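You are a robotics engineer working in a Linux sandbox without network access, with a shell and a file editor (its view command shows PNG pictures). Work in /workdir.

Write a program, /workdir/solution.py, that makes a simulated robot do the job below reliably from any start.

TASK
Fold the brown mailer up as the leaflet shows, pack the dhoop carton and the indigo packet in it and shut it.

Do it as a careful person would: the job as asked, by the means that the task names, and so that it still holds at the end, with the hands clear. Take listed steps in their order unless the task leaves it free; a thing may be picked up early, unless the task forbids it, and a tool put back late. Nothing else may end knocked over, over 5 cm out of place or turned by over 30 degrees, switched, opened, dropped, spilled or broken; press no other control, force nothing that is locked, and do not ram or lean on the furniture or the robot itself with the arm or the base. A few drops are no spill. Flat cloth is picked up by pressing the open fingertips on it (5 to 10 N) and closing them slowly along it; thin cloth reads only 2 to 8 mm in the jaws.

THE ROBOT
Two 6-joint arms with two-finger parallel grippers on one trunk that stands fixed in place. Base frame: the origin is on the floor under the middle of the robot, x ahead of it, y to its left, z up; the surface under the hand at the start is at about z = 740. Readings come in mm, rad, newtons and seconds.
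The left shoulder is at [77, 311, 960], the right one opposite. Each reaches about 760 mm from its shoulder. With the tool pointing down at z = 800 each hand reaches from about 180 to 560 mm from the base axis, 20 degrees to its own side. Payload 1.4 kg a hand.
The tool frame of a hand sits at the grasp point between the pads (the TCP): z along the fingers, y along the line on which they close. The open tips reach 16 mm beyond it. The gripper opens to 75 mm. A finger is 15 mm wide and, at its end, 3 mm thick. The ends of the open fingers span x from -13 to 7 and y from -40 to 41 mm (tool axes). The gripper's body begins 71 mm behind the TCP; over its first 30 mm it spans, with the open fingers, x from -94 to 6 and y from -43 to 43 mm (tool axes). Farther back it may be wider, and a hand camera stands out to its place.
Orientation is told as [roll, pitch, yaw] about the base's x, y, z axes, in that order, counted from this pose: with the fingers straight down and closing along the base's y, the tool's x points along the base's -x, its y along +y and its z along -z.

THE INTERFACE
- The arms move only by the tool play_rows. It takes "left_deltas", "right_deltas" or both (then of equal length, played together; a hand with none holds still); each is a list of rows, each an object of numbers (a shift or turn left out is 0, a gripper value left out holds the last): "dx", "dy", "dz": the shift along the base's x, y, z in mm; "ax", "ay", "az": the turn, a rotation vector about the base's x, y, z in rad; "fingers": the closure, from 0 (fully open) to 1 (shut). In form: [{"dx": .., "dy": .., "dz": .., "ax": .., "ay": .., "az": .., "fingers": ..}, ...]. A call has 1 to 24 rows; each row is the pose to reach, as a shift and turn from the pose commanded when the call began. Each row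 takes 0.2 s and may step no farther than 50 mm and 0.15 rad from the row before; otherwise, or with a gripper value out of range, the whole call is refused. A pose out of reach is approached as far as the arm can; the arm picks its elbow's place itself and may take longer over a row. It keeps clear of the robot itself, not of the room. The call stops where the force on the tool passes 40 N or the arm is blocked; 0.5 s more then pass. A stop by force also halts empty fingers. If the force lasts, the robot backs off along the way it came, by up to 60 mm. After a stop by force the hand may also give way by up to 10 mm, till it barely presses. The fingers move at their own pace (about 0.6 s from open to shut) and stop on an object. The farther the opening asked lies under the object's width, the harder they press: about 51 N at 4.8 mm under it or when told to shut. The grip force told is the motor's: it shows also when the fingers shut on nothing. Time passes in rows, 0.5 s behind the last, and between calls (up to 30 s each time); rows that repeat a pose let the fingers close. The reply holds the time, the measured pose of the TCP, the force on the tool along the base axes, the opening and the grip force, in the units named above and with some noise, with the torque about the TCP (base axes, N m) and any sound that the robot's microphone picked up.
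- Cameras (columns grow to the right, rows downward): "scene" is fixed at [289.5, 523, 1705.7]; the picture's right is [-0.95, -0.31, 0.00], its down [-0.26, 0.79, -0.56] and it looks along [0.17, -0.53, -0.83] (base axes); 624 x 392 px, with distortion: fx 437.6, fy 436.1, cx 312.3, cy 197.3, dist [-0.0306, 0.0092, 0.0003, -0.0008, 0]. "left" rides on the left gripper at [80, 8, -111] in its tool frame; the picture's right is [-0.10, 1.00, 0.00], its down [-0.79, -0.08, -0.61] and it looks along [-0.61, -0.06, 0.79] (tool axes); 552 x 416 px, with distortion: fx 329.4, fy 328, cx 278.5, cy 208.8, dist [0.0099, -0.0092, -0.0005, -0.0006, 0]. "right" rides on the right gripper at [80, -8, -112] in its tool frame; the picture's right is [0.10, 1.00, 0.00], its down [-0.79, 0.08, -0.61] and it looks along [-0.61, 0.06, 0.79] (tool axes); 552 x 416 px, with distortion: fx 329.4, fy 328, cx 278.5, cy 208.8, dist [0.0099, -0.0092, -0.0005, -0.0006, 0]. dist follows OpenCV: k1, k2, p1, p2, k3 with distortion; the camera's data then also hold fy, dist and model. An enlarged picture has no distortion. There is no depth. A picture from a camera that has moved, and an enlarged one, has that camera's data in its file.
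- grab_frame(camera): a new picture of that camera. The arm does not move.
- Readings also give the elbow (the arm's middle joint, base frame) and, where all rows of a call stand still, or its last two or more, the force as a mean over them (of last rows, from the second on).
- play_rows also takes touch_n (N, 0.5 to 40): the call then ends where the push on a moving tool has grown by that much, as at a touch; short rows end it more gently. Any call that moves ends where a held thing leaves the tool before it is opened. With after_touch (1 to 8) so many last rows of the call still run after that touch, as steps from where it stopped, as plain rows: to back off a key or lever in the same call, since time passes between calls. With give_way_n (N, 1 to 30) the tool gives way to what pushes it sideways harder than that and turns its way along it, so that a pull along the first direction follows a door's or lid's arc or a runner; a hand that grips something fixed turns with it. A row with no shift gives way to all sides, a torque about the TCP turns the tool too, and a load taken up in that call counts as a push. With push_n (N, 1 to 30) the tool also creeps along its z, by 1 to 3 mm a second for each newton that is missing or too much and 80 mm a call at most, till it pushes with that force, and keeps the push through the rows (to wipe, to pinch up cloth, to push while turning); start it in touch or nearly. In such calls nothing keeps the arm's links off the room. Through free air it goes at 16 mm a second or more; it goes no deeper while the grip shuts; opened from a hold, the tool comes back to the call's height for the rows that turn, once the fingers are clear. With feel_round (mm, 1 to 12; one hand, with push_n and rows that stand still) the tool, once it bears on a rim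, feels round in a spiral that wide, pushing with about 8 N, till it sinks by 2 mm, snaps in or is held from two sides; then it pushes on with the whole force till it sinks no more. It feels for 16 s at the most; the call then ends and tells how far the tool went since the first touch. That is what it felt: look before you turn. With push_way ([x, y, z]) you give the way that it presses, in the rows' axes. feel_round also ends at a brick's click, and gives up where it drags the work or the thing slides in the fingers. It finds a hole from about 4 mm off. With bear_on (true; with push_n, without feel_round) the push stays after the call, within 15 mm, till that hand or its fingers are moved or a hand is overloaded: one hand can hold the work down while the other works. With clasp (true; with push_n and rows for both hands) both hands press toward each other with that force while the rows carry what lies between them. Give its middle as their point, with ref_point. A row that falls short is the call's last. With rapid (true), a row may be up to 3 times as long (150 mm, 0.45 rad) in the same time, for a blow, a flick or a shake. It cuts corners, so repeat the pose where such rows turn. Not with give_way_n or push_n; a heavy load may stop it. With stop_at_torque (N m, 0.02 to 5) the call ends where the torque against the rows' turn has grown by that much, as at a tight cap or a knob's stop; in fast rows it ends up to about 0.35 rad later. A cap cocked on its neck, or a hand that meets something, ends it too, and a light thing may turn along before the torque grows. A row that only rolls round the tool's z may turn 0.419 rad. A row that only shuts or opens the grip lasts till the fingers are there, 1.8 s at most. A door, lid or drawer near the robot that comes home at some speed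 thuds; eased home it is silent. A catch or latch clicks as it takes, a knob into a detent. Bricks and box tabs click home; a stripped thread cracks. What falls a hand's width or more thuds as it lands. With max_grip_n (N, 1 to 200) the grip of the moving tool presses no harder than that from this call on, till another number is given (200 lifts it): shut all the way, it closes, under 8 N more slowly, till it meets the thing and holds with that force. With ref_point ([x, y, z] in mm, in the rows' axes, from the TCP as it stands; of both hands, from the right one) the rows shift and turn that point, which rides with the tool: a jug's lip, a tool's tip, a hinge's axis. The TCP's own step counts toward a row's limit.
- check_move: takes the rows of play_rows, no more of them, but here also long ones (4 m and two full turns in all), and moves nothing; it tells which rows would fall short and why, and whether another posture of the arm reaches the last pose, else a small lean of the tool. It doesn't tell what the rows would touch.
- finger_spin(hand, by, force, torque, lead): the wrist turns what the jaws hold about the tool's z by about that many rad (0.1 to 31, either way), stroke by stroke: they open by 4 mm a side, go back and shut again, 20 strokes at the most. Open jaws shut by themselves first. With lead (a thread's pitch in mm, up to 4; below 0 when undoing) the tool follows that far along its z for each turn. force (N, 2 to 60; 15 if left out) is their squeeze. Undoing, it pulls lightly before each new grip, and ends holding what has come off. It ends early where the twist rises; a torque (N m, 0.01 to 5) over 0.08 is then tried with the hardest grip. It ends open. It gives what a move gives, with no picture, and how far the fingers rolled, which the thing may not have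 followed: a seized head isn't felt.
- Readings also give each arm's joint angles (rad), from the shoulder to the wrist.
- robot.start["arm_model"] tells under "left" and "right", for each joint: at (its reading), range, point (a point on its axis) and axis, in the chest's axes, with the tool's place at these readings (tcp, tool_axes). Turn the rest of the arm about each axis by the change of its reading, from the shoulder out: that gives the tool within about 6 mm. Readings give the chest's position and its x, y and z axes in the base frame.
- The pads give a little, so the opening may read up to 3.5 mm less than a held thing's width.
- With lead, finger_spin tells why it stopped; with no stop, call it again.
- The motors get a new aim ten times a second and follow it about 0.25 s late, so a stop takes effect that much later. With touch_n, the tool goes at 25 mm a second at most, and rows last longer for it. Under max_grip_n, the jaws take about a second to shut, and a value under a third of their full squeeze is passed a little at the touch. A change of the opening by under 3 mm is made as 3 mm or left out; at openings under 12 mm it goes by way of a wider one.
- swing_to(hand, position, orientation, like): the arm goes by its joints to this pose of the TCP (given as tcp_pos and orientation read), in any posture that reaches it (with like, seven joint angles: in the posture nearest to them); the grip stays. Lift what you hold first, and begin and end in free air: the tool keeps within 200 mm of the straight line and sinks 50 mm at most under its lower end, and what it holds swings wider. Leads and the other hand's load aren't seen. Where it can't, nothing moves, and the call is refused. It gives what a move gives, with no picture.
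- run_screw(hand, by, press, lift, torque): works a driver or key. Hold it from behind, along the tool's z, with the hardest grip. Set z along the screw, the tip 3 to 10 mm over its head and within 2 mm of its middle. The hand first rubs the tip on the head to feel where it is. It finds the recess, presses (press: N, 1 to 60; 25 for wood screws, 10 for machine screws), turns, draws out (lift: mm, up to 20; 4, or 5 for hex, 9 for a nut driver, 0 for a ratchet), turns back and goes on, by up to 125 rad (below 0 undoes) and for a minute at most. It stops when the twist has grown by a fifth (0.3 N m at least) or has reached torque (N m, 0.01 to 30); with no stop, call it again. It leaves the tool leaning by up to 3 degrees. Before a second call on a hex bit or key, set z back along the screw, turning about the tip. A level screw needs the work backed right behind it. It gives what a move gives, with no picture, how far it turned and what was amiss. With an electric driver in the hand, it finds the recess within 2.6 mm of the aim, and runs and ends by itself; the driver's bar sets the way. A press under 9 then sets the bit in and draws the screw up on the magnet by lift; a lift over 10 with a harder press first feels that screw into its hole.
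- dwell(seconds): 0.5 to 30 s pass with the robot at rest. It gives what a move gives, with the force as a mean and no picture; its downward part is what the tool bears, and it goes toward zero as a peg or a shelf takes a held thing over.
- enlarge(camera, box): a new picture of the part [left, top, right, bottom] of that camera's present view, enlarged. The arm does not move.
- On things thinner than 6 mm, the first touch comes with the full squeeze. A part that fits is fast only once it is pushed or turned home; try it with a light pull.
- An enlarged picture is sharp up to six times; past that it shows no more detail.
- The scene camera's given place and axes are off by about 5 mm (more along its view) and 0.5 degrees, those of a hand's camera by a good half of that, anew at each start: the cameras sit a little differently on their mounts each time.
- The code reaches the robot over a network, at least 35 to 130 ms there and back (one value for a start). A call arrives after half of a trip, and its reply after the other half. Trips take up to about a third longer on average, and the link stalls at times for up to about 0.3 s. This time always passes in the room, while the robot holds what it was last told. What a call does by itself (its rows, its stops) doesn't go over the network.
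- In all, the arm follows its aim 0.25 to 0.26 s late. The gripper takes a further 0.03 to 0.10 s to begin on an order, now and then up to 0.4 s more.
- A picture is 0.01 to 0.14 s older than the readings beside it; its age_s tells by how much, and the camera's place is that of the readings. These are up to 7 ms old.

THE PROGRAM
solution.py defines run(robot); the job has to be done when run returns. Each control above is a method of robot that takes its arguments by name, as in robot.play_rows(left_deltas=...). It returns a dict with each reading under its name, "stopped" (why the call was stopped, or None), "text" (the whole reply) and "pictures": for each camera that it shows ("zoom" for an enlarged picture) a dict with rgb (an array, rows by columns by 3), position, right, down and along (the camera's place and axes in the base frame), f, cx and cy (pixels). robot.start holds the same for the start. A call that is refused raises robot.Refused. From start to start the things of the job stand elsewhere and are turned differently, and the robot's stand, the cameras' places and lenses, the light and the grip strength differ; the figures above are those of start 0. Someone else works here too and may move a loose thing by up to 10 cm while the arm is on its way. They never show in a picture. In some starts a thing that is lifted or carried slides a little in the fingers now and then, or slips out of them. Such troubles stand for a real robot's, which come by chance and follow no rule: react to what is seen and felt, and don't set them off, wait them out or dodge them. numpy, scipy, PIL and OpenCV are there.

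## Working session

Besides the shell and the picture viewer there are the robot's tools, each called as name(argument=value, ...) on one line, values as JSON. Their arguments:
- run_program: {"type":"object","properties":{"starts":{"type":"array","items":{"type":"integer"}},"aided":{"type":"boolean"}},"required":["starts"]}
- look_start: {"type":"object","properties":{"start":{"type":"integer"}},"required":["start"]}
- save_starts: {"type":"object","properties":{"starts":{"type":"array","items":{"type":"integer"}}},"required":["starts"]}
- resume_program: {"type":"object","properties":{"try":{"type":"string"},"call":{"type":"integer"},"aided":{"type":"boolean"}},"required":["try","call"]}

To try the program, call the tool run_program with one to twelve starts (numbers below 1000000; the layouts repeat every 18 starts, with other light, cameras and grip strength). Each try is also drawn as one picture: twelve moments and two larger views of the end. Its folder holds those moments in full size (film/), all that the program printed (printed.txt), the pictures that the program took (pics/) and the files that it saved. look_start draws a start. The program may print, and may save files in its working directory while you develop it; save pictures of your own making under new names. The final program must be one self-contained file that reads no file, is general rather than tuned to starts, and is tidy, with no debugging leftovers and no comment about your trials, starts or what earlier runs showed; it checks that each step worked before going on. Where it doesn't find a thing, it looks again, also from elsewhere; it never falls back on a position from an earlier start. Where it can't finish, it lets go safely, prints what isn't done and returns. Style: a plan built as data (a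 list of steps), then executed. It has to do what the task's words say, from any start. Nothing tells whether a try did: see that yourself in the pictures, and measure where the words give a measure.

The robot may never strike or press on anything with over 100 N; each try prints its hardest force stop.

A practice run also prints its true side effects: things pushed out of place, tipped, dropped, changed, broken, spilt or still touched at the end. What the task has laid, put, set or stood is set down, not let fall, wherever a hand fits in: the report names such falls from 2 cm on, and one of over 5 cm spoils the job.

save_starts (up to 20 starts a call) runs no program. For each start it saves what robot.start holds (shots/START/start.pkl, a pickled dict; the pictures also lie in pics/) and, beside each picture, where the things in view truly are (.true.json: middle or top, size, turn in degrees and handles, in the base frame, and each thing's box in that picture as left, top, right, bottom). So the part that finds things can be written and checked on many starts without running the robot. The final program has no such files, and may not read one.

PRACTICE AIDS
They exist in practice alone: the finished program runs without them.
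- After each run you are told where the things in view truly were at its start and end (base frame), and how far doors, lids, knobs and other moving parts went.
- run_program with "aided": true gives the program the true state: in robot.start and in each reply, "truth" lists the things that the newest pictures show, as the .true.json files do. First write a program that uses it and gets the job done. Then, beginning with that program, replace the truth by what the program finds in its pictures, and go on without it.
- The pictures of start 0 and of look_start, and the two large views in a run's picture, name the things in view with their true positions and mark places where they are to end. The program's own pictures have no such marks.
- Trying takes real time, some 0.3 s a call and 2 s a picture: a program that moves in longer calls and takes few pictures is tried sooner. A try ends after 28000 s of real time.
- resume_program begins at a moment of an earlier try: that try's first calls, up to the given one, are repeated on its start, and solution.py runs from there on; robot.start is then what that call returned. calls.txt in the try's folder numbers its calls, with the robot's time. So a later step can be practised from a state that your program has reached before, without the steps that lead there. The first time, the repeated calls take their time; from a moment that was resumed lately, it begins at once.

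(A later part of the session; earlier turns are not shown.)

```bash
cd /workdir
sed -n '/== bring/,$p' runs/084_start25/log.txt | head -24 | cut -c1-210; grep cal runs/084_start*/log.txt | cut -c1-330 | sed -E 's/\[[-0-9., ]{60,}\]//'
```

```text
== bring the blank to the work place call 74 t=122 real 132
 look 83 bring_to_place q0.88 n345 err[0.5 3.1 0.8] 342,-18,0 y-0.8 p-0 r-0 lt=2 li=36 ri=36(+5)
== crease the back wall call 83 t=137 real 151
== fold up the front wall call 89 t=160 real 198
 look 103 fold_front_wall q0.70 n214 err[0.5 4.8 1.0] 345,-16,-0 y-1.7 p-0 r0 F=83 B=29 li=35 rt=4(-4) ri=61(+7)
== fold up the back wall call 103 t=199 real 283
 look 119 fold_back_wall q0.88 n651 err[2.4 2.9 0.8] 334,-37,-0 y19.1 p0 r0 F=82 B=79 L=-35 lbe=-2 li=35(+5) rbe=-2
== fold in the left back ear call 119 t=243 real 372
 look 125 fold_ear q0.91 n629 err[2.7 1.9 0.9] 332,-36,0 y19.4 p0 r0 F=82 B=77 L=-35 lbe=-2 rbe=-2 rt=4(-4) ri=60(+3)
 look 136 fold_ear q0.89 n635 err[2.8 4.2 0.9] 333,-36,0 y19.2 p0 r-0 F=82 B=78 L=-38 lbe=82(+4) rbe=-2 rt=5(-5) ri=60(+7)
== fold in the left front ear call 136 t=286 real 456
!! fold in the left front ear: the left hand holds 0.0 mm
 look 148 take_stock q0.82 n639 err[-0.9 -0.4 1.1] 332,-33,-0 y18.6 p0 r0 F=73 B=77 L=-38(+8) lfe=-1(-4) lbe=82 lw=-1(-6) li=35(+3) rw=1(-8)
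 look 154 fold_ear q0.86 n608 err[1.5 1.4 0.8] 330,-30,-0 y18.5 p0 r0 F=73 B=75 L=-38(+10) lfe=-1(-3) lbe=81(+3) lw=-1(-6) rbe=-2 rw=1(-5) ro=-0(+4) rt=4(-4) ri=62(+3)
  >> 155 fold_ear/play_once left hand out of reach, approached as far as the arm can: row 11 (row 11: the arm would meet the robot's body; short by 9.0 mm and 0.105 rad)
  >> 158 fold_ear/play_once left hand out of reach, approached as far as the arm can: row 1 (row 1: the arm would meet the robot's body; short by 21.0 mm and 0.017 rad)
!! fold in the left front ear: the left hand could not get to its aim
 look 168 take_stock q0.81 n625 err[0.4 0.9 0.9] 328,-26,0 y17.9 p0 r-0 F=73 B=74 L=-38(+8) lfe=-1(-4) lbe=81 lw=-1(-6) li=35 rw=1(-7)
 look 174 fold_ear q0.90 n607 err[1.2 2.1 0.9] 328,-23,0 y18.0 p0 r0 F=73 B=73 L=-38(+10) lfe=-1(-3) lbe=81(+3) lw=-1(-6) rbe=-2 rw=1(-5) ro=-0(+4) rt=4(-4) ri=62
  >> 175 fold_ear/play_once left hand out of reach, approached as far as the arm can: row 11 (row 11: the arm would meet the robot's body; short by 7.0 mm and 0.087 rad)
  >> 178 fold_ear/play_once left hand out of reach, approached as far as the arm can: row 1 (row 1: the arm would meet the robot's body; short by 25.0 mm and 0.035 rad)
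!! fold in the left front ear: the left hand could not get to its aim
!! Not done: fold in the left front ear; fold in the right back ear; fold in the right front ear; fold the left side wall; fold the right side wall; bring the mailer to the middle; pack the dhoop carton; pack t
end real 581
runs/084_start19/log.txt:== find the blank call 0 t=0 real 0
runs/084_start19/log.txt: cal 17  {'left': [-0.4, -0.8, 1.0, -1.1, -1.2, 1.0], 'right': [0.1, 0.1, 0.1, -0.4, 0.2, -1.2]} 331,97,0 y-13.3 p0 r0 
runs/084_start19/log.txt:== see that the dhoop carton is out of the way call 38 t=68 real 71
runs/084_start19/log.txt:== see that the indigo packet is out of the way call 65 t=111 real 117
runs/084_start19/log.txt:== raise the side flaps call 67 t=113 real 119
runs/084_start19/log.txt:== bring the blank to the work place call 100 t=154 real 178
runs/084_start19/log.txt:== crease the back wall call 125 t=192 real 234
runs/084_start19/log.txt:== fold up the front wall call 131 t=215 real 280
runs/084_start19/log.txt:== fold up the back wall call 145 t=253 real 366
runs/084_start19/log.txt:== fold in the left back ear call 161 t=297 real 459
runs/084_start19/log.txt:== fold in the left front ear call 178 t=339 real 546
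runs/084_start19/log.txt:== fold in the right back ear call 189 t=371 real 616
runs/084_start19/log.txt:== fold in the right front ear call 208 t=417 real 721
runs/084_start19/log.txt:== fold the left side wall call 219 t=450 real 792
runs/084_start19/log.txt:== fold the right side wall call 283 t=564 real 1031
runs/084_start19/log.txt:== bring the mailer to the middle call 334 t=660 real 1218
runs/084_start19/log.txt:== pack the dhoop carton call 346 t=680 real 1243
runs/084_start19/log.txt:== pack the indigo packet call 369 t=726 real 1295
runs/084_start19/log.txt:== fold the wings call 391 t=767 real 1342
runs/084_start19/log.txt:== shut the lid call 413 t=818 real 1456
runs/084_start20/log.txt:== find the blank call 0 t=0 real 0
runs/084_start20/log.txt: cal 17  {'left': [-3.2, -0.3, 0.6, 1.5, -1.8, -3.8], 'right': [3.4, -0.3, -0.2, -5.3, 0.8, -1.5]} 349,60,0 y10.5 p0 r0 
runs/084_start20/log.txt:== see that the dhoop carton is out of the way call 38 t=66 real 68
runs/084_start20/log.txt:== see that the indigo packet is out of the way call 64 t=102 real 106
runs/084_start20/log.txt:== raise the side flaps call 87 t=133 real 141
runs/084_start20/log.txt:== bring the blank to the work place call 100 t=150 real 166
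runs/084_start20/log.txt:== crease the back wall call 109 t=165 real 192
runs/084_start20/log.txt:== fold up the front wall call 115 t=187 real 240
runs/084_start20/log.txt:== fold up the back wall call 129 t=226 real 331
runs/084_start20/log.txt:== fold in the left back ear call 145 t=269 real 418
runs/084_start20/log.txt:== fold in the left front ear call 162 t=310 real 504
runs/084_start20/log.txt:== fold in the right back ear call 173 t=343 real 576
runs/084_start20/log.txt:== fold in the right front ear call 192 t=388 real 676
runs/084_start20/log.txt:== fold the left side wall call 203 t=420 real 749
runs/084_start20/log.txt:== fold the right side wall call 266 t=532 real 991
runs/084_start20/log.txt:== bring the mailer to the middle call 317 t=628 real 1176
runs/084_start20/log.txt:== pack the dhoop carton call 329 t=648 real 1200
runs/084_start20/log.txt:== pack the indigo packet call 352 t=691 real 1250
runs/084_start20/log.txt:== fold the wings call 408 t=784 real 1348
runs/084_start22/log.txt:== find the blank call 0 t=0 real 0
runs/084_start22/log.txt: cal 17  {'left': [-0.7, -0.5, 0.7, -0.7, -0.3, -2.5], 'right': [0.1, 0.3, 0.1, -1.1, -0.7, 2.8]} 355,76,0 y-18.4 p0 r0 
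runs/084_start22/log.txt:== see that the dhoop carton is out of the way call 38 t=68 real 69
runs/084_start22/log.txt:== see that the indigo packet is out of the way call 42 t=73 real 74
runs/084_start22/log.txt:== raise the side flaps call 68 t=107 real 111
runs/084_start22/log.txt:== bring the blank to the work place call 81 t=126 real 137
runs/084_start22/log.txt:== crease the back wall call 90 t=141 real 165
runs/084_start22/log.txt:== fold up the front wall call 96 t=163 real 211
runs/084_start22/log.txt:== fold up the back wall call 110 t=201 real 295
runs/084_start22/log.txt:== fold in the left back ear call 126 t=246 real 386
runs/084_start22/log.txt:== fold in the left front ear call 143 t=287 real 471
runs/084_start22/log.txt:== fold in the right back ear call 154 t=320 real 540
runs/084_start22/log.txt:== fold in the right front ear call 173 t=364 real 640
runs/084_start22/log.txt:== fold the left side wall call 184 t=397 real 713
runs/084_start22/log.txt:== fold the right side wall call 312 t=627 real 1115
runs/084_start22/log.txt:== bring the mailer to the middle call 363 t=722 real 1301
runs/084_start22/log.txt:== pack the dhoop carton call 375 t=742 real 1325
runs/084_start22/log.txt:== pack the indigo packet call 402 t=788 real 1373
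runs/084_start22/log.txt:== fold the wings call 425 t=828 real 1422
runs/084_start22/log.txt:== shut the lid call 447 t=878 real 1529
runs/084_start24/log.txt:== find the blank call 0 t=0 real 0
runs/084_start24/log.txt: cal 18  {'left': [-0.3, 0.0, 0.6, -0.5, -0.2, 0.5], 'right': [-1.3, -0.6, 0.9, -0.6, -2.4, 1.0]} 378,-69,0 y-26.8 p0 r0 
runs/084_start24/log.txt:== see that the dhoop carton is out of the way call 38 t=66 real 67
runs/084_start24/log.txt:== see that the indigo packet is out of the way call 68 t=108 real 112
runs/084_start24/log.txt:== raise the side flaps call 76 t=116 real 122
runs/084_start24/log.txt:== bring the blank to the work place call 89 t=136 real 148
runs/084_start24/log.txt:== crease the back wall call 98 t=152 real 174
runs/084_start24/log.txt:== fold up the front wall call 104 t=174 real 221
runs/084_start24/log.txt:== fold up the back wall call 118 t=212 real 303
runs/084_start24/log.txt:== fold in the left back ear call 134 t=255 real 388
runs/084_start24/log.txt:== fold in the left front ear call 151 t=297 real 471
runs/084_start24/log.txt:== fold in the right back ear call 162 t=329 real 540
runs/084_start24/log.txt:== fold in the right front ear call 181 t=374 real 641
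runs/084_start24/log.txt:== fold the left side wall call 192 t=406 real 710
runs/084_start25/log.txt:== find the blank call 0 t=0 real 0
runs/084_start25/log.txt: cal 18  {'left': [-1.9, -0.3, 1.2, 0.3, -2.2, 0.1], 'right': [0.8, -0.6, 0.7, -2.0, -0.3, -0.8]} 374,-24,0 y-1.0 p0 r0 
runs/084_start25/log.txt:== see that the dhoop carton is out of the way call 38 t=70 real 71
runs/084_start25/log.txt:== see that the indigo packet is out of the way call 40 t=73 real 74
runs/084_start25/log.txt:== raise the side flaps call 61 t=105 real 108
runs/084_start25/log.txt:== bring the blank to the work place call 74 t=122 real 132
runs/084_start25/log.txt:== crease the back wall call 83 t=137 real 151
runs/084_start25/log.txt:== fold up the front wall call 89 t=160 real 198
runs/084_start25/log.txt:== fold up the back wall call 103 t=199 real 283
runs/084_start25/log.txt:== fold in the left back ear call 119 t=243 real 372
runs/084_start25/log.txt:== fold in the left front ear call 136 t=286 real 456
runs/084_start26/log.txt:== find the blank call 0 t=0 real 0
runs/084_start26/log.txt: cal 18  {'left': [-0.1, 0.2, -0.3, -0.3, -1.1, 1.8], 'right': [-0.2, -0.0, 0.5, -0.2, 0.8, -1.3]} 395,158,0 y23.9 p0 r0 
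runs/084_start26/log.txt:== see that the dhoop carton is out of the way call 38 t=68 real 68
runs/084_start26/log.txt:== see that the indigo packet is out of the way call 40 t=70 real 71
runs/084_start26/log.txt:== raise the side flaps call 44 t=74 real 76
runs/084_start26/log.txt:== bring the blank to the work place call 77 t=120 real 138
runs/084_start26/log.txt:== crease the back wall call 102 t=158 real 195
runs/084_start26/log.txt:== fold up the front wall call 108 t=181 real 243
runs/084_start26/log.txt:== fold up the back wall call 122 t=219 real 330
runs/084_start26/log.txt:== fold in the left back ear call 138 t=264 real 420
runs/084_start26/log.txt:== fold in the left front ear call 160 t=310 real 514
```

```bash
cd /workdir; sed -n '/== raise/,$p' runs/084_start26/log.txt | head -24 | cut -c1-210
```

```text
== raise the side flaps call 44 t=74 real 76
 look 47 raise_side_flaps q0.94 n325 err[-0.2 -4.2 -0.2] 393,162,-0 y24.2 p0 r-0 
 look 50 raise_side_flaps q0.86 n138 err[0.5 -4.7 -0.3] 392,162,-0 y24.2 p-0 r0 
 look 57 raise_side_flaps q0.94 n334 err[-0.7 -4.6 -0.3] 384,176,0 y24.3 p-0 r0 li=45 ri=12
!! raise the side flaps: it did not work
 look 64 take_stock q0.92 n381 err[-1.0 -3.0 -0.1] 384,176,0 y24.3 p-0 r0 li=45(-4) ri=12
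 look 67 raise_side_flaps q0.91 n345 err[-0.9 -3.2 -0.1] 384,176,0 y24.3 p-0 r0 lt=0(+3) li=45(-5) ri=12
 look 70 raise_side_flaps q0.85 n161 err[0.6 -5.4 -0.1] 384,176,0 y24.3 p-0 r0 lt=0 li=45(-8) ri=12
 look 77 raise_side_flaps q0.95 n336 err[-1.1 -4.4 -0.2] 372,198,0 y22.6 p-0 r0 lt=1(+6) li=45(-8) ri=20
== bring the blank to the work place call 77 t=120 real 138
 look 86 bring_to_place q0.88 n315 err[-0.2 -4.9 -0.1] 343,26,0 y0.1 p-0 r0 F=1 lo=1 li=45 rfe=1 rbe=1 ro=1 ri=31
!! bring the blank to the work place: it did not work
 look 93 take_stock q0.90 n337 err[0.2 -3.5 -0.1] 343,26,0 y0.1 p-0 r0 F=1 lo=1 lt=1 li=45(-6) ro=1 rt=1(+3) ri=31(-5)
 look 102 bring_to_place q0.89 n326 err[-0.4 -4.7 -0.1] 338,11,0 y-0.4 p-0 r0 F=1(+3) lo=1(+3) li=45(-3) rfe=1 ro=1 ri=31
== crease the back wall call 102 t=158 real 195
== fold up the front wall call 108 t=181 real 243
 look 122 fold_front_wall q0.70 n200 err[-2.3 -4.4 0.0] 346,4,0 y0.1 p0 r0 F=83 B=29(-4) lo=0(+8) li=44(-9) rfe=-1(+4) ro=-0(+3) rt=6(-6) ri=63(+6)
== fold up the back wall call 122 t=219 real 330
 look 138 fold_back_wall q0.90 n706 err[-1.1 -3.8 -0.3] 333,-22,-0 y20.5 p-0 r-0 F=82 B=79 L=-35 lbe=-4 lo=0(+3) li=44(-4) rbe=-4 ro=1
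== fold in the left back ear call 138 t=264 real 420
 look 144 fold_ear q0.89 n624 err[-1.8 -3.8 -0.5] 330,-19,0 y21.0 p0 r-0 F=82 B=77 L=-35 lbe=-4 rfe=-1(+5) rbe=-4 ro=-0(+3) rt=5(-5) ri=62
  >> 148 fold_ear/play_once left hand out of reach, approached as far as the arm can: row 11 (row 11: the arm would meet the robot's body; short by 3.0 mm and 0.087 rad)
  >> 149 fold_ear/play_once left hand out of reach, approached as far as the arm can: row 1 (row 1: the arm would meet the robot's body; short by 3.0 mm and 0.105 rad)
  >> 150 fold_ear/play_once left hand out of reach, approached as far as the arm can: row 1 (row 1: the arm would meet the robot's body; short by 3.0 mm and 0.105 rad)
```

```bash
cd /workdir; f() { sed -E 's/ [lr](fe|be)=[-0-9]+(\([-+0-9]+\))?//g; s/ L=-[0-9]+(\([-+0-9]+\))?//; s/fold_side\///; s/ [lr]w=-?[0-9](\([-+0-9]+\))?//g; s/ p-?0 r-?0//' | cut -c1-150; }; for s in 19 20 22 24; do echo "## $s"; grep "fold_back_wall" runs/084_start$s/log.txt | f; sed -n '/== fold the left side/,/== fold the right side/p' runs/084_start$s/log.txt | grep -v "^==" | head -15 | f; done
```

```text
## 19
 look 161 fold_back_wall q0.84 n508 err[-1.6 -0.6 0.1] 386,8,-0 y1.6 F=82(+3) lo=0 li=35 ro=0(+3) ri=36
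 look 224 hold_walls_upright q0.87 n731 err[-0.9 -0.5 0.1] 385,5,-0 y2.2 F=83 lo=1 li=35(-3) ro=0 ri=36(-3)
 look 234 hold_walls_upright q0.78 n360 err[-2.5 -1.4 0.0] 385,5,-0 y1.7 F=87 B=87 rt=3(-3) ri=36(+5)
 look 246 raise_outer_wall q0.88 n390 err[-2.1 -0.7 0.0] 385,5,-1 y1.9 F=87 B=87 lt=2 li=36 rt=3(-3) ri=36(+4)
 look 262 roll_inner_wall q0.79 n190 err[0.2 -2.9 0.3] 385,5,-0 y1.9 F=87 B=86 lo=90 lt=72(-6) li=108(+7) rt=3(-3) ri=36(+5)
  >> 265 press/play_once heard: click, click
 look 276 fold_side q0.89 n720 err[0.1 0.5 -0.0] 396,4,-0 y-0.6 F=88 lo=90 lt=91 li=89 ri=36
 look 283 fold_side q0.86 n740 err[0.3 1.7 0.1] 396,4,-0 y-0.7 F=88 lo=90 lt=93 li=86 ri=36(-3)
## 20
 look 145 fold_back_wall q0.85 n512 err[5.0 14.0 3.3] 383,-10,-1 y-0.5 F=82(+3) li=34(+5) ri=35
 look 208 hold_walls_upright q0.85 n725 err[6.2 13.7 3.3] 381,-12,-0 y0.5 F=83 li=35(+6) ri=35
 look 217 hold_walls_upright q0.87 n406 err[5.3 15.7 3.1] 382,-13,-0 y-0.6 F=88 B=87 ri=35(+3)
 look 229 raise_outer_wall q0.87 n397 err[5.7 15.2 3.1] 382,-12,-0 y-0.7 F=88 B=87 li=35 ri=35(+3)
 look 245 roll_inner_wall q0.81 n197 err[8.2 15.3 2.9] 382,-12,0 y-0.7 F=88 B=87 lo=90 lt=73(-8) li=107(+8) ri=35(+3)
  >> 248 press/play_once heard: click, click
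 look 259 fold_side q0.88 n714 err[6.6 17.5 3.1] 400,-11,-0 y-2.4 F=88 lo=90 lt=90 li=89
 look 266 fold_side q0.85 n761 err[5.7 19.0 3.1] 402,-11,-0 y-3.0 F=88 lo=90 lt=93 li=86
## 22
 look 126 fold_back_wall q0.84 n586 err[1.8 2.9 0.5] 387,3,-1 y2.2 F=82 li=32(+7) ri=34
 look 189 hold_walls_upright q0.85 n767 err[2.5 4.5 0.5] 386,1,-0 y2.8 F=83 li=33(+7) ri=34
 look 200 hold_walls_upright q0.82 n350 err[1.8 5.5 0.5] 387,1,-0 y1.8 F=86 B=86 rt=2 ri=34(+3)
 look 206 hold_walls_upright q0.86 n786 err[2.3 4.3 0.5] 386,1,-0 y1.9 F=83 lt=2 li=33(+7)
 look 217 hold_walls_upright q0.81 n342 err[1.8 5.6 0.4] 388,0,-0 y1.1 F=86 B=89 rt=2 ri=34(+3)
 look 223 hold_walls_upright q0.87 n791 err[2.1 4.4 0.4] 388,0,-0 y1.1 F=83 li=33(+6) ri=34(+3)
 look 234 hold_walls_upright q0.88 n394 err[1.8 4.2 0.6] 389,0,-1 y0.5 F=89 B=89 rt=2 ri=34(+4)
 look 240 hold_walls_upright q0.86 n783 err[2.0 4.1 0.5] 389,1,-1 y0.6 F=83 li=33(+6) ri=34(+3)
 look 248 hold_walls_upright q0.87 n400 err[2.3 4.6 0.4] 389,1,0 y0.5 F=89 B=86 rt=2 ri=34(+3)
 look 254 hold_walls_upright q0.86 n814 err[2.3 4.9 0.4] 389,1,-0 y0.4 F=83 li=33(+5) ri=34
 look 263 hold_walls_upright q0.86 n398 err[2.2 6.2 0.4] 390,0,-0 y-0.7 F=87 B=88 rt=2 ri=34(+3)
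 look 275 raise_outer_wall q0.90 n420 err[1.9 4.2 0.4] 390,1,-0 y-0.6 F=87 B=88 lt=2 li=33 rt=2 ri=34(+3)
 look 291 roll_inner_wall q0.80 n206 err[2.7 4.5 0.2] 391,1,0 y-0.6 F=87 B=88 lo=90 lt=78(-12) li=102(+13) rt=2 ri=34(+3)
  >> 293 press/play_once heard: click, click
 look 305 fold_side q0.85 n609 err[3.5 6.1 0.1] 399,-0,-0 y-2.9 F=88 lo=90 lt=90 li=89
 look 312 fold_side q0.86 n756 err[2.9 7.3 0.4] 399,-0,-0 y-3.3 F=88 lo=90 lt=93 li=86
## 24
 look 134 fold_back_wall q0.85 n585 err[-1.6 -1.6 -0.2] 387,-31,-0 y1.7 F=82 li=33(+6) ri=34
 look 197 hold_walls_upright q0.84 n737 err[-1.4 1.3 -0.3] 384,-37,-1 y1.6 F=83 li=33(+5) ri=34(+3)
 look 206 hold_walls_upright q0.87 n409 err[-1.3 1.1 -0.4] 385,-37,-0 y1.3 F=87 B=87 ri=34(+3)
 look 218 raise_outer_wall q0.90 n403 err[-1.4 0.6 -0.5] 384,-36,-0 y1.7 F=87 B=87 li=34 ri=34(+3)
!! fold the left side wall: the left hand holds 19.5 mm
 look 241 take_stock q0.81 n733 err[-0.5 0.5 -0.2] 382,-31,-0 y1.7 F=84 lo=50 lt=55(-20) li=37(+23)
 look 244 hold_walls_upright q0.84 n745 err[-0.6 2.6 -0.2] 382,-31,-0 y1.7 F=84 lo=50 lt=55(-18) li=37(+21) ro=0
 look 252 hold_walls_upright q0.87 n355 err[-1.1 1.8 -0.5] 382,-31,-0 y1.6 F=88 B=88 lt=55(-14) li=37(+26) rt=1(+5) ri=34(-5)
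  >> 254 hold_flaps/play_once left hand out of reach, approached as far as the arm can: row 8 (row 8: the arm would meet the other arm; short by 13.0 
  >> 255 hold_flaps/play_once the left forearm leant on something, up to 7 N
  >> 256 hold_flaps/play_once left hand out of reach, approached as far as the arm can: row 1 (row 1: the arm would meet the other arm; short by 5.0 m
  >> 257 hold_flaps/play_once left hand out of reach, approached as far as the arm can: row 1 (row 1: the arm would meet the other arm; short by 5.0 m
  >> 258 hold_flaps/play_once left hand out of reach, approached as far as the arm can: row 1 (row 1: the arm would meet the other arm; short by 5.0 m
  >> 259 hold_flaps/play_once left hand out of reach, approached as far as the arm can: row 1 (row 1: the arm would meet the other arm; short by 15.0 
  >> 260 hold_flaps/play_once left hand out of reach, approached as far as the arm can: row 1 (row 1: the arm would meet the other arm; short by 14.0 
  >> 261 hold_flaps/play_once left hand out of reach, approached as far as the arm can: row 1 (row 1: the arm would meet the other arm; short by 15.0 
```

```bash
cd /workdir && wc -l src/*.py && cat b
```

```text
  185 src/a_geometry.py
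  299 src/b_arms.py
  269 src/c_vision.py
   65 src/d_calibration.py
   85 src/e_items.py
  140 src/f_job.py
   63 src/g_survey.py
  168 src/h_walls.py
  176 src/i_sides.py
  200 src/j_pack.py
  132 src/k_lid.py
   93 src/z_plan.py
 1875 total
#!/usr/bin/env python3
"""./b [final] [runs/0xx:step words[@call]] [key=value ...] [+dev/x.py]  builds solution.py"""
import sys,glob,pickle,os,zlib,base64
os.chdir('/workdir'); src=''.join(open(f).read() for f in sorted(glob.glob('src/[a-z]_*.py'))).rstrip()+'\n'; opt={}; state=replay=None; extra=''
for a in sys.argv[1:]:
    if a[0]=='+': extra+=open(a[1:]).read()
    elif '=' in a: k,v=a.split('=',1); opt[k]=int(v) if v.isdigit() else v
    elif ':' in a:
        a,_,at=a.partition('@'); d,n=a.split(':'); d=glob.glob(d+'*')[0]; state=[m for k,m in pickle.load(open(d+'/state.pkl','rb')).items() if n in k][0]; call=state['calls']
        if at:
            ev=[]; f=open(d+'/events.pkl','rb')
            while f.peek(1): ev.append(pickle.load(f))
            ev=[e for e in ev if call<e[0]<=int(at)]; call=ev[-1][0]; replay=base64.b64encode(zlib.compress(pickle.dumps(ev))).decode()
        print('resume',d,call,state['name'])
if 'final' not in sys.argv: src+=f'OPT={opt!r}\nSTATE={state!r}\nREPLAY={replay!r}\n'+open('dev/wrap.py').read()+extra
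open('solution.py','w').write(src)
```

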